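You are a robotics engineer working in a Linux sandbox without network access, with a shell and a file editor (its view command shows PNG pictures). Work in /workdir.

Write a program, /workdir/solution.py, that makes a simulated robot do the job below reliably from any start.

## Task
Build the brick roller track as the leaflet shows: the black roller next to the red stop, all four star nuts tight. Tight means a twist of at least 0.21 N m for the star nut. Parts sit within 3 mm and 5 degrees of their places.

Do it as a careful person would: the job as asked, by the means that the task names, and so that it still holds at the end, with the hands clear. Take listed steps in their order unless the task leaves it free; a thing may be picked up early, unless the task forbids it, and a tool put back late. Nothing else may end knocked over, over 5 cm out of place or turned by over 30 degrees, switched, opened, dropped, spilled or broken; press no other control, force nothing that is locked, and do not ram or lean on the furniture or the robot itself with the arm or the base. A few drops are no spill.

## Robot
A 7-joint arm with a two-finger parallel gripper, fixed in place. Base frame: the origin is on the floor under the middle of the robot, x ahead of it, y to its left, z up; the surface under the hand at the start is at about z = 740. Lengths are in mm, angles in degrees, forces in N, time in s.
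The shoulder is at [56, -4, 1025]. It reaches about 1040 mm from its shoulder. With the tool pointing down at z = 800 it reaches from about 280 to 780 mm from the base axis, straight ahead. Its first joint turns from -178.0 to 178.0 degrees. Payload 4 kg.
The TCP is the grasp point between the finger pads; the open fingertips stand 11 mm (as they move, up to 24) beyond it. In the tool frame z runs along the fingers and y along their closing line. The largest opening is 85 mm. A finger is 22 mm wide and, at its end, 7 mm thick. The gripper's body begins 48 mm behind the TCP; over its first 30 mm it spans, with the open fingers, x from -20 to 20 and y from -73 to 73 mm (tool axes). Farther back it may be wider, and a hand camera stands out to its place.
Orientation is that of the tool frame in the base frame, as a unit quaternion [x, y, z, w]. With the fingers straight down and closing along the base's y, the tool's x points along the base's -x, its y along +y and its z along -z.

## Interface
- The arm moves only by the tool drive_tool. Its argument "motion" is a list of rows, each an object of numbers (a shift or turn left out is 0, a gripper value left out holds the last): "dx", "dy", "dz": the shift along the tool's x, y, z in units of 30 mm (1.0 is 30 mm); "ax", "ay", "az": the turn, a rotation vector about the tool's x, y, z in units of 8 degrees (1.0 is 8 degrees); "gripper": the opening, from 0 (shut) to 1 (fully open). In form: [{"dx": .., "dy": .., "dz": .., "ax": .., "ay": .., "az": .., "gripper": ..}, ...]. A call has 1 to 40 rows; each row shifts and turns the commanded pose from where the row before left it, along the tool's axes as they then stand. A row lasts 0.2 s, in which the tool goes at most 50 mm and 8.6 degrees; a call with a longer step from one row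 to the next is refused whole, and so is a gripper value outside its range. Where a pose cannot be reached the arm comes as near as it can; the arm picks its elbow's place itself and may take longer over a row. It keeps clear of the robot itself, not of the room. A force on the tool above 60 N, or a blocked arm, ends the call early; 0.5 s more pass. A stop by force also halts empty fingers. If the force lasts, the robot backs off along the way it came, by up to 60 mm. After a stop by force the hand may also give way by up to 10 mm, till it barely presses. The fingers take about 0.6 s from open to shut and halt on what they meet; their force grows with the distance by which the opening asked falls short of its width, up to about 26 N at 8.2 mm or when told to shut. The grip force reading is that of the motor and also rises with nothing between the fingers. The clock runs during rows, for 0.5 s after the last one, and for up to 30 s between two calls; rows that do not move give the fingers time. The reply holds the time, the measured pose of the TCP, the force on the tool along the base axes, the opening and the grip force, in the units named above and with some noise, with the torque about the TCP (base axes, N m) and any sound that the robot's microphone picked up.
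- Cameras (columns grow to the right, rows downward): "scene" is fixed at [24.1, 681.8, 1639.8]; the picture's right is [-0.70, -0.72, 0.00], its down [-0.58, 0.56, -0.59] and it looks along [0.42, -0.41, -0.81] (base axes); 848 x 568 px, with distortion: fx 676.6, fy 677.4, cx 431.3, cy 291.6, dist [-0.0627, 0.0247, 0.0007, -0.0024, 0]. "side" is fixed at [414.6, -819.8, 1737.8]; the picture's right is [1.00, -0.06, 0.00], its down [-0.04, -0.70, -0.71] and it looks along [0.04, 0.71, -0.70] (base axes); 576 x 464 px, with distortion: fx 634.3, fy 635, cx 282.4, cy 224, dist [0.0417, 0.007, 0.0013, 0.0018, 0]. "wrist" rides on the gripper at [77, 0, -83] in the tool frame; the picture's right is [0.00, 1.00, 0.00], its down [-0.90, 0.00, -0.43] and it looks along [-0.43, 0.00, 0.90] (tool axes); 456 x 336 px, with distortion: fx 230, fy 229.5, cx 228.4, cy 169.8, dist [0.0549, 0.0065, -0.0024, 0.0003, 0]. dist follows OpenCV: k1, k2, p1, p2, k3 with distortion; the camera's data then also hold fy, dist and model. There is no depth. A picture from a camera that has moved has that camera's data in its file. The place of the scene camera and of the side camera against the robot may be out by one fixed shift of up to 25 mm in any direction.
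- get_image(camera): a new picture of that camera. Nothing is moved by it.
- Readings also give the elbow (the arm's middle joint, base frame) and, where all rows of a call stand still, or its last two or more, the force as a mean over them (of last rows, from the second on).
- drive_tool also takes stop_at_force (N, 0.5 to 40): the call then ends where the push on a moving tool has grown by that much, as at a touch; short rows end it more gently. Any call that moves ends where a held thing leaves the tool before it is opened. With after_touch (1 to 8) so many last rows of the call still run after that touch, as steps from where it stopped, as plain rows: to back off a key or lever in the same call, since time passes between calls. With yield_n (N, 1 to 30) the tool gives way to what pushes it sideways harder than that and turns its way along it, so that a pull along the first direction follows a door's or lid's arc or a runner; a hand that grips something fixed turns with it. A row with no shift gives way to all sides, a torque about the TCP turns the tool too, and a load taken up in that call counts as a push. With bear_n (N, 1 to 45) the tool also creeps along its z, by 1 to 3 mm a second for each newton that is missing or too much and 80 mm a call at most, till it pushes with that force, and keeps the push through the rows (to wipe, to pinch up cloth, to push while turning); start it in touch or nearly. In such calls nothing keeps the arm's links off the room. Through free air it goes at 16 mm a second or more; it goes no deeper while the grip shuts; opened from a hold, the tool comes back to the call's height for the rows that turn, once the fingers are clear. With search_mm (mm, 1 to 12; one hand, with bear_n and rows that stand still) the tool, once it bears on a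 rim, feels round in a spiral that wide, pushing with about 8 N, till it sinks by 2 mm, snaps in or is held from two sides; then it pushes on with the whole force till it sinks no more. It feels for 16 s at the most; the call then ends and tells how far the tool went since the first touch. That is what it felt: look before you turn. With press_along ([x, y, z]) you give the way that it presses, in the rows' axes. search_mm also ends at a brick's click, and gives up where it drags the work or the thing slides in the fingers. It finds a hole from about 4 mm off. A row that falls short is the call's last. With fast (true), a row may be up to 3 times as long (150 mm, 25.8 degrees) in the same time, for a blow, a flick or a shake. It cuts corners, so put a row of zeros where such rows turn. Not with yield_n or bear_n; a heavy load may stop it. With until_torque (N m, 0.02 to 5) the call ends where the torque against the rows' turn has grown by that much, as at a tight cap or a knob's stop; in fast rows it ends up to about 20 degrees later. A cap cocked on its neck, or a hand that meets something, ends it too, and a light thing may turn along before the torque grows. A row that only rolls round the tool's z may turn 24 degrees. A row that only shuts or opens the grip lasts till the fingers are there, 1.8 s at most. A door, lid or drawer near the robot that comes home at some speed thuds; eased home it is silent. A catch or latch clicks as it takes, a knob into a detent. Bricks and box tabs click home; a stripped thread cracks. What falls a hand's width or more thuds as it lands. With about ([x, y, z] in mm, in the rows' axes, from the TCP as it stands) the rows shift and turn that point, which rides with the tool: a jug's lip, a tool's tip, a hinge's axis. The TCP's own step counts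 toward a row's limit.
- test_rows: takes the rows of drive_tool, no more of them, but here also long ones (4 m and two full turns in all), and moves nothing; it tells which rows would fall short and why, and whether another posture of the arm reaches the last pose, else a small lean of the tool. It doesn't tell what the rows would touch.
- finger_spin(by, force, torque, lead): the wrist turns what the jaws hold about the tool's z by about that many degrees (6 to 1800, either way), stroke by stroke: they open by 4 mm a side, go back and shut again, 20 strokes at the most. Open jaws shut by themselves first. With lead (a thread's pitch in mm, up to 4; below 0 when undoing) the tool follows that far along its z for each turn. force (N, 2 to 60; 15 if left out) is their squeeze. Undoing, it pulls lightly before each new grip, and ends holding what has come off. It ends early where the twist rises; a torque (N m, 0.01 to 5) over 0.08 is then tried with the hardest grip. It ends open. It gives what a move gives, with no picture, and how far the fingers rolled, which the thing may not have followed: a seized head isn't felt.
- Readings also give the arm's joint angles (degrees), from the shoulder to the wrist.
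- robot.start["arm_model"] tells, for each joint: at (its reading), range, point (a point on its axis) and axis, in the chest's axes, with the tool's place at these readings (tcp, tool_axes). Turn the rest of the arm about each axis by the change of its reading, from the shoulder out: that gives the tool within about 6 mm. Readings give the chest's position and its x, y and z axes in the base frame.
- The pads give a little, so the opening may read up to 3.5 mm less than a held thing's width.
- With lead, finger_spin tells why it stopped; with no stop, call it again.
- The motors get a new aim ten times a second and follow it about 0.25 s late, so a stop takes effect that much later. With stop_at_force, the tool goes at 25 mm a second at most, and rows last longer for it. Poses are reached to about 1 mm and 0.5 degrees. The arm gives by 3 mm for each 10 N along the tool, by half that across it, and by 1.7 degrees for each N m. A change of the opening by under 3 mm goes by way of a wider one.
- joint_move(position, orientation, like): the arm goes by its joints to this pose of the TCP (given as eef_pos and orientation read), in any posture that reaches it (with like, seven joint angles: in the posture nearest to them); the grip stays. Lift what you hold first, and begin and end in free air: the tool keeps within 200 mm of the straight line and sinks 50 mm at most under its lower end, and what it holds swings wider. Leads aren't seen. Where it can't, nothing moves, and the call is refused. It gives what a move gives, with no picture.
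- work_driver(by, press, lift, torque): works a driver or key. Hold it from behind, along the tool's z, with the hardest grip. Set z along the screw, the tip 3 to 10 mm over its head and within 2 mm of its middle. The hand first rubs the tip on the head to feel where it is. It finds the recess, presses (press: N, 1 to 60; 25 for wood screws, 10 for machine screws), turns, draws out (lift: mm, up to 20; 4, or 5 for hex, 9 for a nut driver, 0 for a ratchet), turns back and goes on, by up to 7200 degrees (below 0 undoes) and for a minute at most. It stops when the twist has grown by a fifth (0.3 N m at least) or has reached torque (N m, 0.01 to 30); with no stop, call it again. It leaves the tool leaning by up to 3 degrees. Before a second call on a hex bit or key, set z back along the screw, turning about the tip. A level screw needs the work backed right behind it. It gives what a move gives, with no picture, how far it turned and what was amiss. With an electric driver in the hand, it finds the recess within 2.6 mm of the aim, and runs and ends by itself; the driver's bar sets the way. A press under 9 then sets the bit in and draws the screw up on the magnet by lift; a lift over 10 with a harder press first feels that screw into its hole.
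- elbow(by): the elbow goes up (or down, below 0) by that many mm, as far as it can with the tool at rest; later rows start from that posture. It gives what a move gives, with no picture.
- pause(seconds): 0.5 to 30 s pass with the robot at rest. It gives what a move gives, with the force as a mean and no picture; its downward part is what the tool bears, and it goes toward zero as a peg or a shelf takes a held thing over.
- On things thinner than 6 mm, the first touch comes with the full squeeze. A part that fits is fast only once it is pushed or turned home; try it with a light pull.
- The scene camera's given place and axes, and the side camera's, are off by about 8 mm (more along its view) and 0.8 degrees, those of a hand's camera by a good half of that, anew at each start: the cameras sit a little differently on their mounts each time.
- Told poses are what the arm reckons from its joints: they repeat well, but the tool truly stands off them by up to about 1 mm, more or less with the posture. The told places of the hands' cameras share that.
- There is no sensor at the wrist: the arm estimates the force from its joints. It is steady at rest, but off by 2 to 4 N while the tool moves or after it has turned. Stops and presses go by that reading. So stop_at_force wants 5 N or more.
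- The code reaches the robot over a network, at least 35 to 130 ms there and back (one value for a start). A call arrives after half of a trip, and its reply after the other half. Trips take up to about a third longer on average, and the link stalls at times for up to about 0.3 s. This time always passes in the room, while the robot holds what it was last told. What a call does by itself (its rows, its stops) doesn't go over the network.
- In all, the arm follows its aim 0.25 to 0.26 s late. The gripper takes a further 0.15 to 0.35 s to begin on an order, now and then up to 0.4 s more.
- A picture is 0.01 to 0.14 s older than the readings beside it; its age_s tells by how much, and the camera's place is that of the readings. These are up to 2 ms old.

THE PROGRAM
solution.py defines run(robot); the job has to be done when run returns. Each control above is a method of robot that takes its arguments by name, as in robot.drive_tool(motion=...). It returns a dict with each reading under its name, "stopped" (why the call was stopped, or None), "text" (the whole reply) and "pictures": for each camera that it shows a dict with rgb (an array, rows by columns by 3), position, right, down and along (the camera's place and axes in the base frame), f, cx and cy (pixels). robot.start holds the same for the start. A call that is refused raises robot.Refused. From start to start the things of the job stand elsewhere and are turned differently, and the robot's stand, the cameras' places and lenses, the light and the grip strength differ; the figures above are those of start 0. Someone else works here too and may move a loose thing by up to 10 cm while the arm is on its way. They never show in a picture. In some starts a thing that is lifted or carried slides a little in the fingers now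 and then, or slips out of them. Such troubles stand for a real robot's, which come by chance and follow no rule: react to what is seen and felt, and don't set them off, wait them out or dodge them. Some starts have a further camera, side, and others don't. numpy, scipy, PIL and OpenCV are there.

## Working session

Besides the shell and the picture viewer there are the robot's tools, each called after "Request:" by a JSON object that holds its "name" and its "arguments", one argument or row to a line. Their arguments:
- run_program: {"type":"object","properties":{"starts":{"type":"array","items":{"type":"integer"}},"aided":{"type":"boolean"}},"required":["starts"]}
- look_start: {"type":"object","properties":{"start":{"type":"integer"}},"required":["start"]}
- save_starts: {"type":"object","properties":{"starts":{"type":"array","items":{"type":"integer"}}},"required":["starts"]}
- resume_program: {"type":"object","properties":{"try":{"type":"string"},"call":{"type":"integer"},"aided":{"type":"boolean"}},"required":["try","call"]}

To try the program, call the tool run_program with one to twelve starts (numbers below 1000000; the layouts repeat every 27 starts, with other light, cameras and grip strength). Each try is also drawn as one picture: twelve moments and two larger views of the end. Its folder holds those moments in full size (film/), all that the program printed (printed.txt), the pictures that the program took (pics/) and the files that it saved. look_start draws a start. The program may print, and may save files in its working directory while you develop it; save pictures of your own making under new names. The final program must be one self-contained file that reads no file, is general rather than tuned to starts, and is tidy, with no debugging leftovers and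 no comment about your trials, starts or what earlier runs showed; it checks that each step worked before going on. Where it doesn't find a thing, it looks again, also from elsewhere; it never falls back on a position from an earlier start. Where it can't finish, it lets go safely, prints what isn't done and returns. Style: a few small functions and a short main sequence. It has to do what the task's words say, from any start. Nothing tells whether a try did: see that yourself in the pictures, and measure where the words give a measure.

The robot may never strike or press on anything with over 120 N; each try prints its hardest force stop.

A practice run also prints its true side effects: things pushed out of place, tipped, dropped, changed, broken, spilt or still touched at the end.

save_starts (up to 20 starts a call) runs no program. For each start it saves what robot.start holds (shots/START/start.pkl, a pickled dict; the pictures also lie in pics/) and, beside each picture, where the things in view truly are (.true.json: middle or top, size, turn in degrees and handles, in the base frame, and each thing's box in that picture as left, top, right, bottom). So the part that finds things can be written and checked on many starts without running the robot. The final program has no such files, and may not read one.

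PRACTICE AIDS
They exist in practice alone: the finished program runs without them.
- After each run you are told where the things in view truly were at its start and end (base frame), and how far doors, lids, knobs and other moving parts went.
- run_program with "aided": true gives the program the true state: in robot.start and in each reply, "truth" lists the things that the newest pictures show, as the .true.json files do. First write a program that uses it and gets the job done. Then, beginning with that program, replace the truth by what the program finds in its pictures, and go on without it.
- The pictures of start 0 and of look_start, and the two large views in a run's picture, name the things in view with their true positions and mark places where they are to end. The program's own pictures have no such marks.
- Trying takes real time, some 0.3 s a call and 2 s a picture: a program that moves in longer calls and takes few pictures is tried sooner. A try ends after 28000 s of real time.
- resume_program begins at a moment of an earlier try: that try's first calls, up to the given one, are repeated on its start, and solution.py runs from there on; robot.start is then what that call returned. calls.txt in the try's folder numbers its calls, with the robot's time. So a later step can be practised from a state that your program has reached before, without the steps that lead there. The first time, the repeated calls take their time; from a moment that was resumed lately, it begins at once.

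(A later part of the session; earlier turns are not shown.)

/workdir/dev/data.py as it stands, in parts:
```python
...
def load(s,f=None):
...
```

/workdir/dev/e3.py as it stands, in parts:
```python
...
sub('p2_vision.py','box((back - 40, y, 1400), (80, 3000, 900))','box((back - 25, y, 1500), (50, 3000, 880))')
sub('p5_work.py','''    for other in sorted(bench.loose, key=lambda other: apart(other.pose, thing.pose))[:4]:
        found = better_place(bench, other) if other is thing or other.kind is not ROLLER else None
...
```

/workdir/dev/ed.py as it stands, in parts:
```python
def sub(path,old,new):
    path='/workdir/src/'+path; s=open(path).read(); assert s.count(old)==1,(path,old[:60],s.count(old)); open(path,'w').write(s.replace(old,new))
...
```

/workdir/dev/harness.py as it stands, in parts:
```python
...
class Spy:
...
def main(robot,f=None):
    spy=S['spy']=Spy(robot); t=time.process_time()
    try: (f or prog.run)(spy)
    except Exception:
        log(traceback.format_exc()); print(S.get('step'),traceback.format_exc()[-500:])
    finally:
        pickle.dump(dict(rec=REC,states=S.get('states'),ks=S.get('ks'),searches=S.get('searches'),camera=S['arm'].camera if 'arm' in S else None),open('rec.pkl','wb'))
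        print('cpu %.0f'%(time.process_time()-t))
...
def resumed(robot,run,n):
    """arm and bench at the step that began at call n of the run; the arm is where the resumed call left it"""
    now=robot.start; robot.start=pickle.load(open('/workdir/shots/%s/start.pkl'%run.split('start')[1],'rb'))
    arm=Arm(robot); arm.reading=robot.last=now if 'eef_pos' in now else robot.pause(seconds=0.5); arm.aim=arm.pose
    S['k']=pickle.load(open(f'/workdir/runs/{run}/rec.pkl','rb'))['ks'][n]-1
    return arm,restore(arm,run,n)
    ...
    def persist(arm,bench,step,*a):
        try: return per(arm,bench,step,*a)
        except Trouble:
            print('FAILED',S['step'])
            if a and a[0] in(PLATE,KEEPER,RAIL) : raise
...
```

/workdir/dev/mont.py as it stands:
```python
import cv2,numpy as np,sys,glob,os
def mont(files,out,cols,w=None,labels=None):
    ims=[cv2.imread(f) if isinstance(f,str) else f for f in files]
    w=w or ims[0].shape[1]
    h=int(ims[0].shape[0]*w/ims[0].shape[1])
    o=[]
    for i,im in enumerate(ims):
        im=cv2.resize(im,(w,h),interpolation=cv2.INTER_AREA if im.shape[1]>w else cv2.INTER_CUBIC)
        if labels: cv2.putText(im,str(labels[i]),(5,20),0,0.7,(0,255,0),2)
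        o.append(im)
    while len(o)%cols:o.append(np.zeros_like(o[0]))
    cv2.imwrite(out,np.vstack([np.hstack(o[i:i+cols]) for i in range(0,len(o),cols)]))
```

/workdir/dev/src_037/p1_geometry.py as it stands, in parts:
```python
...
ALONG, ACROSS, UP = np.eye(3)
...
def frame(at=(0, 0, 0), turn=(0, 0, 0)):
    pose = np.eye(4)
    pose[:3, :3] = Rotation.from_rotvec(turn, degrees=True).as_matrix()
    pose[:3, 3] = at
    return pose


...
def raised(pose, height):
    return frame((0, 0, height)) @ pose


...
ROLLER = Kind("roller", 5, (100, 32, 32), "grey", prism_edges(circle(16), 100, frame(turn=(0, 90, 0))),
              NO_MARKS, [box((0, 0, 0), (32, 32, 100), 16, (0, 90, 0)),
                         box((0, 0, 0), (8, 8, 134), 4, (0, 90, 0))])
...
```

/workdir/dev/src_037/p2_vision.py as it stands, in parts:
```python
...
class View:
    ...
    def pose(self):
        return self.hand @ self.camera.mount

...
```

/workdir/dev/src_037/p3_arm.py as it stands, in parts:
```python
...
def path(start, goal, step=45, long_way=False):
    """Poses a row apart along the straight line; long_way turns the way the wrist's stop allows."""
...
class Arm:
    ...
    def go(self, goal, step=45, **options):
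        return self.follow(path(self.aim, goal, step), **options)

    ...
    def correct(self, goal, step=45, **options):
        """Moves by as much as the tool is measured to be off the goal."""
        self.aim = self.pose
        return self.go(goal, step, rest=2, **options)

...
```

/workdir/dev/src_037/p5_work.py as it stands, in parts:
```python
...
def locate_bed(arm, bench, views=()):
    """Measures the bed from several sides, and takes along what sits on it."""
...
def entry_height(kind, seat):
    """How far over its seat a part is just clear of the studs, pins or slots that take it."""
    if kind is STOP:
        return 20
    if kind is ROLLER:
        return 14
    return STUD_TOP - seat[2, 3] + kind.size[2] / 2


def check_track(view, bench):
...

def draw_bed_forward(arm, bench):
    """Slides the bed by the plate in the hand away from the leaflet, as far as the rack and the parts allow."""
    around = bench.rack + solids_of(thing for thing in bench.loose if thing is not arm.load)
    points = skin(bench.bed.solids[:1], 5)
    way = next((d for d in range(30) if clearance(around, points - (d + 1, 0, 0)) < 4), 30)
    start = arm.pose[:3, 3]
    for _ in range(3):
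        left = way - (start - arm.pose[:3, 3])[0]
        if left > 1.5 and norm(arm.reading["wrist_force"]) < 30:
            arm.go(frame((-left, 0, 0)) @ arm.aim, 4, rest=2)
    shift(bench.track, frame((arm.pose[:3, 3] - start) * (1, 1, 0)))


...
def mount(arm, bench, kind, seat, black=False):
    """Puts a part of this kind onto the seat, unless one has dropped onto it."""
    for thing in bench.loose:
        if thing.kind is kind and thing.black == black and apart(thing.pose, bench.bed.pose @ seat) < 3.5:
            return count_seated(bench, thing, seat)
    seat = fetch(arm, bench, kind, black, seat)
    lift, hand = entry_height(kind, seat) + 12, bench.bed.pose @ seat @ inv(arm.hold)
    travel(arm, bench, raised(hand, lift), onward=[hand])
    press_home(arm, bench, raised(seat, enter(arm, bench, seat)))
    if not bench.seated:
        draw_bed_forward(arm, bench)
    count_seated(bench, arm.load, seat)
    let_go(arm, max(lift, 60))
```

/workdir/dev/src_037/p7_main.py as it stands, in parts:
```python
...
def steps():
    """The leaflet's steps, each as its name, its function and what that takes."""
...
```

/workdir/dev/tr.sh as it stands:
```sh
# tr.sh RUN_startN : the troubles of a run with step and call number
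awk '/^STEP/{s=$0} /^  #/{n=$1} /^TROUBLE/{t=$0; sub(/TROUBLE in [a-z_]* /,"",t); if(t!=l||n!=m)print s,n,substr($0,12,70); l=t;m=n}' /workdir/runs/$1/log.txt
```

```bash
cd /workdir/dev; for r in 030_start3 035_start4 035_start2; do echo $r; awk '/^STEP/{p=($0~/roller/)} p&&(/^STEP|fit roller|plan|  off/)' ../runs/$r/log.txt | sed -e 's/  */ /g' | cut -c1-130 | head -36; done; python3 - <<'EOF'
import pickle,sys
sys.path.insert(0,'/workdir/dev')
import harness
D=pickle.load(open('/workdir/runs/030_start3/rec.pkl','rb')); print([t for t in D['rec'][-1]['truth'] if 'roller' in t['name']][:1])
EOF
```

```text
030_start3
STEP 142 roller 1
 plan 0.1s roller [454.73 353.58 758.69] cost -60 tilt 10/9 swing 0 head -180/-180 hold [-1.35 -0. 20.76]
 fit roller q0.78 d [ 2.1 -0.3 0. 0. 0. 0. ] at [456.8 353.2 758.7] 0.1 err [ 1.8 0.2 -0.3]
 fit roller q0.78 d [ 0.3 -0.8 0. 0. 0. 0.2] at [457.1 352.4 758.7] 0.3 err [ 2.1 -0.6 -0.3]
 fit roller q0.60 d [ 0.2 0. 0. 0. 0. -0.3] at [457.3 352.5 758.7] -0.0 err [ 2.3 -0.5 -0.3]
 off [[0.0, -1.7, 7.2], [0.0, -1.4, 7.6]] defl [ 0.2 -1.6 1.4]
 off [[-0.0, -1.0, -0.5], [-0.0, -0.6, -0.4]] defl [ 0.1 -0.8 3.9]
STEP 162 roller 2
 plan 0.0s roller [454.25 197.14 758.69] cost -72 tilt 10/10 swing 0 head -181/-180 hold [-0.65 -0. 16.82]
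 fit roller q0.84 d [ 0.2 -0.3 0. 0. 0. 0.5] at [454.4 196.8 758.7] -0.1 err [-0.6 -0.2 -0.3]
 fit roller q0.83 d [ 0.5 -0.1 0. 0. 0. -0.1] at [454.9 196.7 758.7] -0.1 err [-0.1 -0.3 -0.3]
 fit roller q0.79 d [ 0.4 -0.5 -0. 0. 0. -0.1] at [455.3 196.2 758.7] -0.3 err [ 0.3 -0.8 -0.3]
 off [[-0.1, -0.9, 5.6], [-0.1, -0.8, 5.8]] defl [-0.1 -0.9 -0.3]
 off [[0.5, -0.9, -0.0], [0.5, -0.8, -0.2]] defl [ 0.5 -0.9 2.6]
STEP 182 roller 3
 plan 0.0s roller [454.57 249.11 758.69] cost -72 tilt 10/10 swing 0 head -180/-180 hold [-0.65 -0. 16.82]
 fit roller q0.81 d [-0.5 -0. -0. 0. 0. 0.1] at [454. 249.1 758.7] 0.0 err [-1. 0.1 -0.3]
 fit roller q0.81 d [-0. -0.7 0. 0. 0. -0.1] at [454. 248.4 758.7] -0.1 err [-1. -0.6 -0.3]
 fit roller q0.71 d [ 0.8 -0.2 -0. 0. 0. -0.2] at [454.9 248.2 758.7] -0.3 err [-0.1 -0.8 -0.3]
 off [[0.1, -0.7, 5.6], [0.1, -0.5, 5.6]] defl [ 0.1 -0.6 -0.4]
 off [[-0.0, -0.5, -0.0], [-0.0, -0.3, -0.2]] defl [-0.1 -0.4 2.5]
STEP 202 roller 4
 plan 0.0s roller [454.02 301.13 758.69] cost -72 tilt 10/10 swing 0 head -180/-180 hold [-0.65 -0. 16.82]
 fit roller q0.86 d [ 0.3 -0.4 0. 0. 0. 0.2] at [454.3 300.8 758.7] 0.2 err [-0.7 -0.2 -0.3]
 fit roller q0.81 d [ 0.5 -0.6 0. 0. 0. -0.1] at [454.8 300.2 758.7] 0.1 err [-0.2 -0.8 -0.3]
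 fit roller q0.73 d [ 1.3 -0.2 0. 0. 0. -0.1] at [456.2 300. 758.7] -0.0 err [ 1.2 -1. -0.3]
 off [[0.1, -0.6, 6.1], [0.1, -0.3, 5.9]] defl [ 0.1 -0.4 -0. ]
 off [[-0.1, -0.4, -0.1], [-0.1, -0.4, -0.3]] defl [-0.1 -0.4 2.8]
STEP 222 roller 5
 plan 0.0s roller [454.8 404.25 758.69] cost -72 tilt 10/10 swing 0 head -180/-180 hold [-0.65 -0. 16.82]
 fit roller q0.70 d [ 2.1 -1.1 -0. 0. 0. -0.3] at [456.9 403.1 758.7] -0.1 err [ 1.9 -0.9 -0.3]
 fit roller q0.72 d [-1.6 -0.1 0. 0. 0. 0.3] at [455.2 403. 758.7] 0.2 err [ 0.2 -1. -0.3]
 fit roller q0.68 d [-1.5 0. 0. 0. 0. -0. ] at [453.7 403. 758.7] 0.2 err [-1.3 -1. -0.3]
 off [[0.4, -1.1, 5.6], [0.4, -0.7, 5.2]] defl [ 0.3 -0.9 -0.6]
 off [[0.2, -0.9, -0.0], [0.2, -0.5, -0.6]] defl [ 0.1 -0.7 2.1]
035_start4
STEP 153 roller 1
 plan 0.1s roller [454.44 203.78 758.69] cost -60 tilt 10/9 swing 0 head -180/-180 hold [-1.35 -0. 20.76]
 fit roller q0.86 d [ 0.8 -0.4 0. 0. 0. 0.2] at [455.2 203.4 758.7] 0.4 err [ 0.2 0.4 -0.3]
 fit roller q0.80 d [ 0.5 -0.2 0. 0. 0. -0.2] at [455.8 203.2 758.7] 0.2 err [ 0.8 0.2 -0.3]
 fit roller q0.67 d [ 0.2 -0.7 0. 0. 0. 0.1] at [456. 202.5 758.7] 0.3 err [ 1. -0.5 -0.3]
 plan 0.0s roller [540.32 88.97 802.14] cost -72 tilt 10/9 swing 0 head -180/-179 hold [-0.65 -0. 16.82]
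 fit roller q0.95 d [ 0.7 0. 0. 0. 0. -0.2] at [541.1 89. 802.1] -0.5 err [ 1.1 -0. 0.1]
 fit roller q0.88 d [-0.6 -0.1 0. 0. 0. 0.1] at [540.5 88.9 802.1] -0.5 err [ 0.5 -0.1 0.1]
 fit roller q0.72 d [-0.7 0.1 0. 0. 0. 0. ] at [539.8 88.9 802.1] -0.5 err [-0.2 -0.1 0.1]
 off [[-0.2, -0.2, 5.8], [-0.2, 0.5, 6.2]] defl [-0. 0.1 0. ]
 off [[0.5, 0.1, -0.7], [0.5, 0.6, -0.5]] defl [0.6 0.3 2.4]
STEP 242 roller 2
 plan 0.0s roller [454.18 99.33 758.69] cost -72 tilt 10/10 swing 0 head -180/-179 hold [-0.65 -0. 16.82]
 fit roller q0.86 d [ 0.3 -0.5 0. 0. 0. -0. ] at [454.5 98.9 758.7] 0.2 err [-0.5 -0.1 -0.3]
 fit roller q0.86 d [0.4 0.1 0. 0. 0. 0. ] at [454.9 99. 758.7] 0.3 err [-0.1 -0. -0.3]
 fit roller q0.91 d [-0.2 -0.4 0. 0. 0. -0. ] at [454.8 98.6 758.7] 0.2 err [-0.2 -0.4 -0.3]
 off [[-0.8, 0.7, 5.8], [-0.8, 0.6, 5.8]] defl [-0.7 0.6 -0.2]
 off [[0.3, 0.4, -0.1], [0.3, 0.3, -0.1]] defl [0.4 0.3 2.7]
STEP 262 roller 3
 plan 0.0s roller [454.23 151.26 758.69] cost -72 tilt 10/10 swing 0 head -180/-179 hold [-0.65 -0. 16.82]
 fit roller q0.84 d [-0. -0.2 0. 0. 0. 0.3] at [454.2 151. 758.7] 0.3 err [-0.8 0. -0.3]
 fit roller q0.84 d [ 0.5 -0.1 0. 0. 0. -0.1] at [454.7 150.9 758.7] 0.2 err [-0.3 -0.1 -0.3]
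 fit roller q0.84 d [-0.1 -0.3 0. 0. 0. -0. ] at [454.6 150.7 758.7] 0.2 err [-0.4 -0.3 -0.3]
 plan 0.0s roller [454.04 47.53 758.69] cost -72 tilt 10/10 swing 0 head -180/-179 hold [-0.65 -0. 16.82]
 fit roller q0.83 d [ 0.2 -0.5 0. 0. 0. 0. ] at [454.2 47. 758.7] 0.1 err [-0.8 -0. -0.3]
 fit roller q0.86 d [0.6 0. 0. 0. 0. 0.1] at [454.9 47. 758.7] 0.1 err [-0.1 -0. -0.3]
 fit roller q0.83 d [-0.2 -0.4 -0. 0. 0. -0.1] at [454.6 46.6 758.7] 0.1 err [-0.4 -0.4 -0.3]
 plan 0.0s roller [454.25 254.21 758.69] cost -72 tilt 10/10 swing 0 head -180/-179 hold [-0.65 -0. 16.82]
 fit roller q0.77 d [ 0.4 -0.7 0. 0. 0. -0.4] at [454.7 253.5 758.7] -0.1 err [-0.3 -0.5 -0.3]
 fit roller q0.69 d [0.4 0.3 0. 0. 0. 0.5] at [455.1 253.8 758.7] 0.4 err [ 0.1 -0.2 -0.3]
 fit roller q0.72 d [-0.8 -0.4 0. 0. 0. -0.2] at [454.3 253.4 758.7] 0.2 err [-0.7 -0.6 -0.3]
 off [[1.9, 0.1, 10.0], [1.9, -0.1, 10.0]] defl [ 0.1 -0.1 4. ]
 plan 0.0s roller [ 469.77 -320.46 755.69] cost -67 tilt 20/20 swing 0 head -168/-179 hold [-1.76 -0. 17.96]
 fit roller q0.86 d [ 1.2 0.2 0. 0. 0. -0.5] at [ 471. -320.2 755.7] 11.5 err [-0. -0.2 -0.3]
 fit roller q0.73 d [-0.3 0.1 0. 0. 0. -0.4] at [ 470.7 -320.1 755.7] 11.1 err [-0.3 -0.1 -0.3]
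 fit roller q0.81 d [-0.3 -0. 0. 0. 0. 0.1] at [ 470.4 -320.1 755.7] 11.2 err [-0.6 -0.1 -0.3]
035_start2
STEP 130 roller 1
 plan 0.1s roller [456.32 253.03 758.69] cost -60 tilt 10/9 swing 0 head -180/-180 hold [-1.35 -0. 20.76]
 fit roller q0.83 d [ 0.6 -0.2 0. 0. 0. -0.4] at [456.9 252.8 758.7] -0.0 err [ 1.9 -0.2 -0.3]
 fit roller q0.83 d [-0.6 -0.1 0. 0. 0. 0.2] at [456.4 252.7 758.7] 0.1 err [ 1.4 -0.3 -0.3]
 fit roller q0.73 d [-0.3 0.3 0. 0. 0. -0.2] at [456. 253. 758.7] -0.1 err [ 1. -0. -0.3]
 plan 0.0s roller [561.21 143.81 792.2 ] cost -72 tilt -29/9 swing 0 head -196/-180 hold [-0.65 -0. 16.82]
 fit roller q0.83 d [-0.7 0.1 0. -0. 0. -0.5] at [560.5 143.9 792.2] -16.6 err [ 0.5 -0.1 0.2]
 fit roller q0.68 d [ 0.4 -0. 0. -0. -0. -0.1] at [560.9 143.9 792.2] -16.7 err [ 0.9 -0.1 0.2]
 fit roller q0.68 d [-0.8 0.1 0. -0. 0. 0.2] at [560.2 144. 792.2] -16.5 err [0.2 0. 0.2]
 off [[-0.2, -0.3, 6.6], [-0.2, -0.1, 6.4]] defl [-0.2 -0.1 0.4]
 off [[-0.3, -0.1, -0.4], [-0.3, -0.1, -0.0]] defl [-0.2 0. 3.2]
STEP 218 roller 2
 plan 0.0s roller [454.7 148.51 758.69] cost -72 tilt 10/10 swing 0 head -180/-180 hold [-0.65 -0. 16.82]
 fit roller q0.94 d [ 0.3 -0.1 0. 0. 0. 0. ] at [455. 148.5 758.7] 0.1 err [ 0. -0.5 -0.3]
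 fit roller q0.89 d [ 0.1 -0.3 -0. 0. 0. 0.1] at [455.1 148.1 758.7] 0.2 err [ 0.1 -0.9 -0.3]
 fit roller q0.83 d [ 0.2 -0.1 -0. 0. 0. -0.2] at [455.3 148. 758.7] -0.0 err [ 0.3 -1. -0.3]
 plan 0.0s roller [455.81 96.64 758.69] cost -72 tilt 10/10 swing 0 head -181/-180 hold [-0.65 -0. 16.82]
 fit roller q0.88 d [-1.1 -0.5 0. 0. 0. 0.6] at [454.7 96.1 758.7] -0.1 err [-0.3 -0.9 -0.3]
 fit roller q0.84 d [ 0. -0.2 0. 0. 0. 0.1] at [454.7 96. 758.7] 0.0 err [-0.3 -1. -0.3]
 fit roller q0.87 d [0.5 0.1 0. 0. 0. 0.1] at [455.2 96. 758.7] 0.1 err [ 0.2 -1. -0.3]
 plan 0.0s roller [ 467.77 -322.44 756.06] cost -72 tilt 10/10 swing 0 head -148/-180 hold [-0.65 -0. 16.82]
 fit roller q0.88 d [-0.4 -0.6 0. 0. 0. -0. ] at [ 467.4 -323. 756.1] 31.5 err [ 0.4 -2. 0.1]
 fit roller q0.86 d [-0.1 0.1 0. 0. 0. 0.1] at [ 467.3 -322.9 756.1] 31.6 err [ 0.3 -1.9 0.1]
 fit roller q0.88 d [ 0.4 0.2 0. 0. 0. -0. ] at [ 467.7 -322.7 756.1] 31.6 err [ 0.7 -1.7 0.1]
 plan 0.0s roller [ 469.58 -320.15 755.69] cost -67 tilt 20/20 swing 0 head -148/-180 hold [-1.76 0. 17.96]
 fit roller q0.86 d [-1.3 -1.8 0. 0. 0. -0.1] at [ 468.3 -321.9 755.7] -148.1 err [ 0.3 -1.9 -0.3]
 fit roller q0.98 d [-0.4 0.2 0. 0. 0. -0.1] at [ 467.9 -321.8 755.7] -148.3 err [-0.1 -1.8 -0.3]
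 fit roller q0.94 d [ 0.2 -0.3 0. 0. 0. 0. ] at [ 468.1 -322. 755.7] -148.3 err [ 0.1 -2. -0.3]
STEP 643 roller 3
 plan 0.0s roller [ 469.93 -320.07 755.69] cost -72 tilt 10/10 swing 0 head -168/-180 hold [-0.65 -0. 16.82]
 fit roller q0.98 d [-1.4 -1. 0. 0. 0. -0.1] at [ 468.5 -321. 755.7] 11.9 err [-0.5 -1. -0.3]
 fit roller q0.84 d [ 0.4 -0.1 0. 0. 0. -0.1] at [ 468.9 -321.1 755.7] 11.8 err [-0.1 -1.1 -0.3]
 fit roller q0.73 d [ 0.5 0.4 0. 0. 0. -0.1] at [ 469.4 -320.7 755.7] 11.6 err [ 0.4 -0.7 -0.3]
 off [[-0.5, 0.1, 6.0], [-0.5, 0.3, 5.9]] defl [-0.6 0.2 -0.1]
 off [[0.6, 0.4, 0.1], [0.6, 0.6, -0.1]] defl [0.5 0.5 2.9]
STEP 663 roller 4
[{'name': 'steel roller', 'centre': [598.0, 325.0, 778.0], 'size': [32.0, 134.0, 32.0], 'yaw': -91.0, 'tilt': 15, 'foot_top_z': [758.0, 797.0]}]
```

```bash
cd /workdir/dev; cat > e.py <<'EOF'
from ed import *
sub('p5_work.py','''def draw_bed_forward(arm, bench):''','''def centre_roller(arm, bench):
    """Feels with the seated roller for both side plates, and sets it down midway between them."""
    seated, across, touches = arm.pose, bench.bed.pose[:3, 1], []
    arm.go(raised(seated, 2), rest=2)
    for side in (1, -1):
        arm.go(frame(side * 12 * across) @ arm.aim, 0.6, rest=2, stop_at_force=6)
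        touches.append((arm.pose - seated)[:3, 3] @ across)
    middle = np.mean(touches) if 6 < np.ptp(touches) < 11 else 0
    for height in (2, 0):
        arm.correct(frame(middle * across + height * UP) @ seated)


def draw_bed_forward(arm, bench):''')
sub('p5_work.py','''    if not bench.seated:
        draw_bed_forward(arm, bench)
''','''    if kind is ROLLER:
        centre_roller(arm, bench)
    if not bench.seated:
        draw_bed_forward(arm, bench)
''')
EOF
python3 e.py; sh build.sh; cat > ../solution.py <<'EOF'
import sys; sys.path.insert(0,'/workdir/dev')
import harness
from harness import *
def f(robot):
    arm,b=resumed(robot,'030_start3',142)
    for st in list(prog.steps())[S['k']+1:][:5]: prog.persist(arm,b,*st[1:])
    prog.locate_bed(arm,b)
def run(robot): harness.main(robot,f)
EOF
grep -E "^STEP" ../runs/030_start3/log.txt | head -6; sed -n 140,144p ../runs/030_start3/calls.txt | cut -c1-100
```

```text
STEP 50 side plate 1
STEP 72 measuring the bed after side plate 1
STEP 87 side plate 2
STEP 122 end stop 1
STEP 142 roller 1
STEP 162 roller 2
140 192.1 s drive_tool
141 193.2 s drive_tool
142 194.6 s drive_tool
143 194.7 s test_rows
144 197.3 s drive_tool
```

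Request:
{"name": "resume_program", "arguments": {
  "try": "030_start3",
  "call": 142,
  "aided": true
}}

```text
start 3: the program ran to its end; ended at 515 s after 271 calls; force stops 0; side effects: none; picture: runs/038_start3/film.png
truly, at the start (base frame, mm): track bed middle [620.0, 272.0, 791.0], turned -91.0 degrees; slotted side plate middle [548.0, 525.0, 760.0], turned 0.0 degrees; keeper bar middle [601.0, 566.0, 745.0], turned 0.0 degrees; guide rail middle [446.0, 742.0, 747.0], turned -99.0 degrees; slotted side plate middle [668.0, -130.0, 760.0], turned 178.0 degrees; keeper bar middle [570.0, 17.0, 745.0], turned -3.0 degrees; guide rail middle [551.0, -33.0, 747.0], turned 0.0 degrees; steel roller middle [455.0, 301.0, 759.0], turned -90.0 degrees; steel roller middle [455.0, 249.0, 759.0], turned -90.0 degrees; steel roller middle [455.0, 197.0, 759.0], turned -90.0 degrees; steel roller middle [455.0, 404.0, 759.0], turned -90.0 degrees; brake roller middle [455.0, 353.0, 759.0], turned -90.0 degrees; end stop middle [418.0, 133.0, 775.0], turned -96.0 degrees; spacer middle [595.0, 722.0, 750.0], turned -144.0 degrees; spacer middle [406.0, 80.0, 750.0], turned 81.0 degrees; spacer middle [499.0, 473.0, 750.0], turned 160.0 degrees
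truly, at the end (base frame, mm): track bed middle [601.0, 272.0, 791.0], turned -90.0 degrees; slotted side plate middle [663.0, 272.0, 768.0], turned 90.0 degrees; keeper bar middle [601.0, 566.0, 745.0], turned 0.0 degrees; guide rail middle [446.0, 742.0, 747.0], turned -99.0 degrees; slotted side plate middle [538.0, 273.0, 768.0], turned -90.0 degrees; keeper bar middle [570.0, 17.0, 745.0], turned -3.0 degrees; guide rail middle [551.0, -33.0, 747.0], turned 0.0 degrees; steel roller middle [603.0, 377.0, 778.0], turned -90.0 degrees; steel roller middle [598.0, 273.0, 778.0], turned -90.0 degrees; steel roller middle [600.0, 221.0, 778.0], turned -90.0 degrees; steel roller middle [603.0, 325.0, 778.0], turned -91.0 degrees; brake roller middle [599.0, 169.0, 778.0], turned -90.0 degrees; end stop middle [599.0, 130.0, 783.0], turned -90.0 degrees; spacer middle [595.0, 722.0, 750.0], turned -144.0 degrees; spacer middle [406.0, 80.0, 750.0], turned 81.0 degrees; spacer middle [499.0, 473.0, 750.0], turned 160.0 degrees
Trouble: the track bed is not where it was seen
Trouble: the track bed is not where it was seen
cpu 5
```

```bash
cd /workdir/dev; grep -E "^STEP|^  #|  off|TROUB" ../runs/038_start3/log.txt | sed -e 's/ T\[[^]]*\]//' -e 's/j\[[^]]*\]//' -e 's/  */ /g' | awk '/^STEP|TROUB/{print;next} / off /{c++; if(c%2==0){k=7;print};next} k>0{print;k--}' | cut -c1-170
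```

```text
STEP 0 roller 1
 off [[0.6, -0.9, -0.3], [0.6, -0.9, -0.3]] defl [ 0.6 -0.8 3.2]
 #18 3 t213 [597.9, 175.5, 799.2] F[-1.8, 0.9, -4.2] w31.7 
 #19 23 t216 [602.2, 175.5, 799.7] F[0.3, -0.6, -0.2] w31.7 {'stop_at_force': 6} stopped in row 13: the force on the tool changed by as much as was asked; the commanded p
 #20 23 t220 [596.9, 175.0, 799.7] F[0.9, -1.8, -0.6] w31.7 {'stop_at_force': 6} stopped in row 13: the force on the tool changed by as much as was asked; the commanded p
 #21 3 t221 [597.2, 174.7, 799.6] F[-1.2, -3.9, -2.6] w31.7 
 #22 3 t222 [598.2, 175.1, 798.6] F[-0.1, -4.2, -2.2] w31.7 
 #23 1 t223 [598.4, 175.1, 798.6] F[-0.5, -4.5, -2.5] w31.7 
 #24 1 t224 [598.3, 175.9, 798.8] F[1.6, -1.2, -0.2] w40.0 
STEP 25 roller 2
 off [[0.5, -0.5, -0.3], [0.5, -0.1, -0.5]] defl [ 0.4 -0.3 2.8]
 #44 3 t244 [597.9, 220.0, 796.7] F[2.3, -0.4, -2.9] w31.7 
 #45 23 t247 [600.7, 220.2, 796.0] F[-0.8, 0.3, -1.6] w31.7 {'stop_at_force': 6} stopped in row 12: the force on the tool changed by as much as was asked; the commanded p
 #46 23 t251 [595.2, 220.0, 796.3] F[-0.1, -1.6, -1.5] w31.7 {'stop_at_force': 6} stopped in row 17: the force on the tool changed by as much as was asked; the commanded 
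 #47 3 t252 [597.7, 220.3, 796.5] F[-2.8, -2.4, -1.1] w31.7 
 #48 3 t254 [597.9, 220.2, 794.5] F[-2.5, -0.9, 0.6] w31.7 
 #49 1 t254 [597.8, 220.2, 794.5] F[-2.0, -0.7, 0.9] w31.7 
 #50 1 t255 [597.8, 220.6, 794.6] F[-2.6, -0.1, 1.6] w40.0 
STEP 51 roller 3
 off [[-0.6, -0.5, -0.2], [-0.6, -0.3, -0.2]] defl [-0.6 -0.4 3.2]
 #69 3 t274 [596.4, 272.1, 796.6] F[0.5, -0.9, -1.5] w31.7 
 #70 23 t277 [601.1, 272.1, 796.4] F[-1.7, -2.5, 0.1] w31.7 {'stop_at_force': 6} stopped in row 12: the force on the tool changed by as much as was asked; the commanded p
 #71 23 t281 [596.0, 271.9, 796.8] F[0.4, -0.4, -3.8] w31.7 {'stop_at_force': 6} stopped in row 15: the force on the tool changed by as much as was asked; the commanded p
 #72 3 t282 [596.4, 272.3, 796.2] F[0.0, -0.7, -4.1] w31.7 
 #73 3 t283 [596.3, 272.0, 795.2] F[0.5, -1.4, -2.5] w31.7 
 #74 1 t284 [596.3, 272.0, 795.1] F[0.6, -1.5, -2.5] w31.7 
 #75 1 t285 [596.4, 273.1, 795.4] F[1.7, 1.4, -0.8] w40.0 
STEP 76 roller 4
TROUBLE in enter the track bed is not where it was seen
TROUBLE in enter the track bed is not where it was seen
 off [[0.9, 0.3, -0.2], [0.9, 0.5, -0.2]] defl [0.9 0.4 3.2]
 #224 3 t456 [600.1, 323.9, 797.3] F[0.2, -1.0, -1.0] w31.2 
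 #225 23 t457 [601.2, 324.3, 797.3] F[-1.1, 1.7, -3.0] w31.2 {'stop_at_force': 6} stopped in row 6: the force on the tool changed by as much as was asked; the commanded p
 #226 23 t461 [595.8, 323.9, 797.4] F[1.9, -0.4, -1.2] w31.2 {'stop_at_force': 6} stopped in row 16: the force on the tool changed by as much as was asked; the commanded 
 #227 3 t462 [599.6, 324.1, 797.0] F[0.8, -1.6, -1.4] w31.2 
 #228 3 t463 [599.5, 324.0, 795.5] F[-0.7, -0.5, -0.3] w31.2 
 #229 1 t464 [599.6, 324.0, 795.5] F[-0.7, -0.3, -0.2] w31.2 
 #230 1 t465 [599.5, 324.0, 795.7] F[0.6, -0.1, 1.1] w38.7 
STEP 231 roller 5
 off [[0.3, -0.1, -0.3], [0.3, 0.1, -0.3]] defl [ 0.3 -0. 2.8]
 #249 3 t488 [598.7, 375.5, 796.7] F[0.3, -1.0, -2.1] w31.2 
 #250 23 t491 [601.4, 376.1, 796.3] F[-1.9, -2.5, 0.2] w31.2 {'stop_at_force': 6} stopped in row 10: the force on the tool changed by as much as was asked; the commanded 
 #251 23 t494 [596.3, 375.7, 796.2] F[1.5, 2.4, -3.9] w31.2 {'stop_at_force': 6} stopped in row 12: the force on the tool changed by as much as was asked; the commanded p
 #252 3 t495 [598.8, 375.1, 796.8] F[1.5, 1.0, -3.0] w31.2 
 #253 3 t496 [599.9, 376.0, 794.7] F[1.7, 2.9, -1.2] w31.2 
 #254 1 t497 [599.9, 376.0, 794.7] F[1.6, 2.6, -1.1] w31.2 
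 #255 1 t498 [600.2, 376.2, 795.0] F[2.3, 2.0, 0.1] w38.7 
```

```bash
cd /workdir/dev; cat show.py | head -40; awk '/^STEP 76/{p=1} p' ../runs/038_start3/log.txt | sed -e 's/ T\[[^]]*\]//' -e 's/j\[[^]]*\]//' -e 's/  */ /g' | head -24 | cut -c1-140; sh tr.sh 038_start3
```

```text
"""show.py RUN n1 n2 ... : montage of the pictures of these calls with the fits drawn; prints truth"""
from data import *
from mont import mont
import sys,glob
KN={k.name:k for k in KINDS+(BED,)}
def rec(run):
    d=glob.glob(f'/workdir/runs/{run}')[0]; return pickle.load(open(d+'/rec.pkl','rb'))
def view(D,n):
    r=[r for r in D['rec'] if r['n']>=n][0]; return r,View(D['camera'],r['pic'],r['hand'],min(85,r['width']))
def mkbench(bp,top,room):
    if len(room)==5: room=[room[1],room[0],box((room[0].pose[0,3]-75,0,1500),(50,3000,880))]+room[2:]
    b=Bench(Thing(BED,bp),top,room[:3]); b.rack=room[3:]; return b
def state(D,n):
    n=max(k for k in D['states'] if k<=n); cam,bp,top,room,loose,seated=pickle.loads(D['states'][n])
    b=mkbench(bp,top,room); b.loose=[Thing(KN[a],p,k) for a,p,k in loose]; b.seated=[Thing(KN[a],p,k) for a,p,k in seated]
    return b
def views(D,a,b): return [View(D['camera'],r['pic'],r['hand'],min(85,r['width'])) for r in D['rec'] if a<=r['n']<=b]
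if __name__=='__main__':
    D=rec(sys.argv[1]); ims=[]; ns=[int(a) for a in sys.argv[2:] if a.isdigit()]
    for n in ns:
        r,v=view(D,n); ims.append(draw(v,[Thing(KN[f[0]],f[1]) for f in r.get('fits',[]) if 'raw' not in sys.argv]))
        if 'truth' in sys.argv:
            for t in r['truth']: print(n,t['name'],t['centre'],t['yaw'],t['tilt'],t['foot_top_z'])
    mont(ims,'/workdir/dev/a.png',2 if len(ims)<5 else 3,700 if len(ims)<5 else 520,ns)
STEP 76 roller 4
 plan 0.0s roller [454.02 301.13 758.69] cost -72 tilt 10/10 swing 0 head -180/-180 hold [-0.65 -0. 16.82]
 #78 8 t289 [451.1, 301.2, 860.4] F[0.5, 1.5, -0.5] w43.6 
 fit roller hand q0.81 d [ 0.3 -0.1 0. 0. 0. 0.2] at [454.3 301. 758.7] 0.2 err [-0.7 0. -0.3]
 #80 4 t290 [452.4, 300.3, 805.1] F[-0.7, 1.6, -1.8] w43.6 
 fit roller hand q0.77 d [ 0.7 -0.6 0. 0. 0. -0.2] at [455. 300.4 758.7] -0.0 err [-0. -0.6 -0.3]
 #82 4 t292 [452.6, 300.5, 775.5] F[2.2, -0.9, 0.0] w43.6 {'stop_at_force': 12} 
 fit roller hand q0.77 d [ 2. -0.2 0. 0. 0. -0.1] at [456.9 300.2 758.7] -0.2 err [ 1.9 -0.8 -0.3]
 #84 1 t294 [453.3, 299.8, 775.9] F[0.7, -2.9, 1.0] w31.7 
 #85 5 t296 [453.0, 301.2, 816.0] F[0.8, -1.1, -3.1] w31.7 
 #88 10 t298 [596.1, 324.3, 820.3] F[1.3, 0.9, -2.0] w31.7 
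 lineup
 #90 3 t299 [597.6, 324.6, 814.9] F[3.7, -0.1, 0.6] w31.7 
 #91 3 t301 [597.6, 324.6, 814.9] F[4.1, 0.3, 2.2] w31.7 
 #92 3 t302 [597.5, 324.8, 815.1] F[4.8, -0.9, 1.4] w31.7 
 #93 3 t303 [597.4, 324.5, 815.0] F[7.2, -1.3, 2.4] w31.7 
 #94 3 t304 [597.5, 324.4, 814.9] F[7.1, -1.6, 3.5] w31.7 
 #95 6 t306 [597.8, 324.3, 801.9] F[7.9, 0.6, -0.6] w31.7 {'stop_at_force': 12} 
TROUBLE in enter the track bed is not where it was seen
 #97 6 t308 [592.9, 325.2, 828.6] F[-0.3, 0.6, -1.3] w31.2 {'stop_at_force': 20} 
 #99 21 t314 [502.3, -267.2, 795.5] F[1.1, -1.4, -1.2] w31.2 
 #101 3 t315 [502.2, -268.3, 783.4] F[-1.7, -0.4, -0.3] w31.2 
 #102 6 t316 [503.1, -268.3, 773.0] F[1.4, 0.7, 2.8] w31.2 {'stop_at_force': 10} 
 #103 1 t317 [502.7, -268.4, 773.3] F[0.9, 0.4, -1.0] w31.2 
STEP 76 roller 4 #95 enter the track bed is not where it was seen
STEP 76 roller 4 #160 enter the track bed is not where it was seen
```

```bash
cd /workdir/dev; python3 show.py 038_start3 89 96 161 222 truth | grep -E "bed|plate|roller" | head -24; awk '/^STEP 76/{p=1} p' ../runs/038_start3/log.txt | sed -e 's/ T\[[^]]*\]//' -e 's/j\[[^]]*\]//' -e 's/  */ /g' | grep -E -A12 "#(15[0-9]) " | head -24 | cut -c1-140
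```

```text
89 track bed [601.0, 272.0, 791.0] -90.0 0 [740.0, 843.0]
89 slotted side plate [663.0, 272.0, 768.0] 90.0 0 [748.0, 788.0]
89 slotted side plate [538.0, 273.0, 768.0] -90.0 0 [748.0, 788.0]
89 steel roller [597.0, 325.0, 803.0] -90.0 9 [784.0, 822.0]
89 steel roller [598.0, 273.0, 778.0] -90.0 15 [758.0, 797.0]
89 steel roller [600.0, 221.0, 778.0] -90.0 11 [759.0, 797.0]
89 steel roller [455.0, 404.0, 759.0] -90.0 9 [741.0, 777.0]
89 brake roller [599.0, 169.0, 778.0] -90.0 32 [756.0, 800.0]
96 track bed [601.0, 272.0, 791.0] -90.0 0 [740.0, 843.0]
96 slotted side plate [663.0, 272.0, 768.0] 90.0 0 [748.0, 788.0]
96 slotted side plate [538.0, 273.0, 768.0] -90.0 0 [748.0, 788.0]
96 steel roller [599.0, 325.0, 786.0] -89.0 11 [761.0, 811.0]
96 steel roller [598.0, 273.0, 778.0] -90.0 15 [758.0, 797.0]
96 steel roller [600.0, 221.0, 778.0] -90.0 15 [758.0, 797.0]
96 steel roller [455.0, 404.0, 759.0] -90.0 9 [741.0, 777.0]
96 brake roller [599.0, 169.0, 778.0] -90.0 33 [756.0, 800.0]
161 track bed [601.0, 272.0, 791.0] -90.0 0 [740.0, 843.0]
161 slotted side plate [663.0, 272.0, 768.0] 90.0 0 [748.0, 788.0]
161 slotted side plate [538.0, 273.0, 768.0] -90.0 0 [748.0, 788.0]
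161 steel roller [506.0, -268.0, 756.0] -91.0 11 [737.0, 775.0]
161 steel roller [598.0, 273.0, 778.0] -90.0 15 [758.0, 797.0]
161 steel roller [600.0, 221.0, 778.0] -90.0 15 [758.0, 797.0]
161 steel roller [599.0, 325.0, 787.0] -90.0 10 [768.0, 805.0]
161 brake roller [599.0, 169.0, 778.0] -90.0 33 [756.0, 800.0]
 #150 5 t371 [454.7, 403.6, 815.6] F[-0.4, 1.3, -0.4] w31.2 
 #153 10 t374 [597.1, 323.7, 821.5] F[-2.3, -0.4, -1.6] w31.2 
 lineup
 #155 3 t375 [598.3, 324.3, 814.4] F[1.8, 0.8, -0.8] w31.2 
 #156 3 t376 [598.1, 324.1, 814.2] F[3.6, 0.4, -1.7] w31.2 
 #157 3 t378 [598.0, 323.7, 814.1] F[4.8, -1.3, -3.0] w31.2 
 #158 3 t379 [598.0, 324.1, 814.4] F[7.2, 0.1, -3.2] w31.2 
 #159 3 t380 [598.0, 324.2, 814.5] F[7.6, 0.3, -3.1] w31.2 
 #160 6 t382 [598.3, 323.7, 804.0] F[10.5, 1.1, 0.9] w31.2 {'stop_at_force': 12} 
TROUBLE in enter the track bed is not where it was seen
 #162 6 t384 [592.7, 325.3, 831.1] F[0.6, 0.8, -1.3] w31.2 {'stop_at_force': 20} 
 #164 19 t389 [460.4, -178.9, 798.9] F[0.2, -1.1, -1.4] w31.2 
 #166 4 t390 [459.8, -177.5, 782.8] F[2.7, 0.4, -1.5] w31.2 
 #167 6 t392 [460.7, -178.6, 773.0] F[-1.9, -1.8, 4.5] w31.2 {'stop_at_force': 10} 
 #168 1 t393 [460.9, -178.0, 772.8] F[-4.0, -0.7, 1.3] w31.2 
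 #169 1 t394 [460.3, -178.6, 772.0] F[-4.1, -0.6, 1.4] w38.7 
 #170 4 t395 [461.1, -178.4, 857.3] F[-2.8, 1.3, 1.8] w38.7 
UNWIND
 #171 5 t397 [460.9, -178.4, 1049.6] F[-2.3, -0.7, -0.4] w38.7 
 #172 joint_move t399 [523.5, -167.2, 1008.0] F[-1.7, -1.9, 1.8] w38.7 
```

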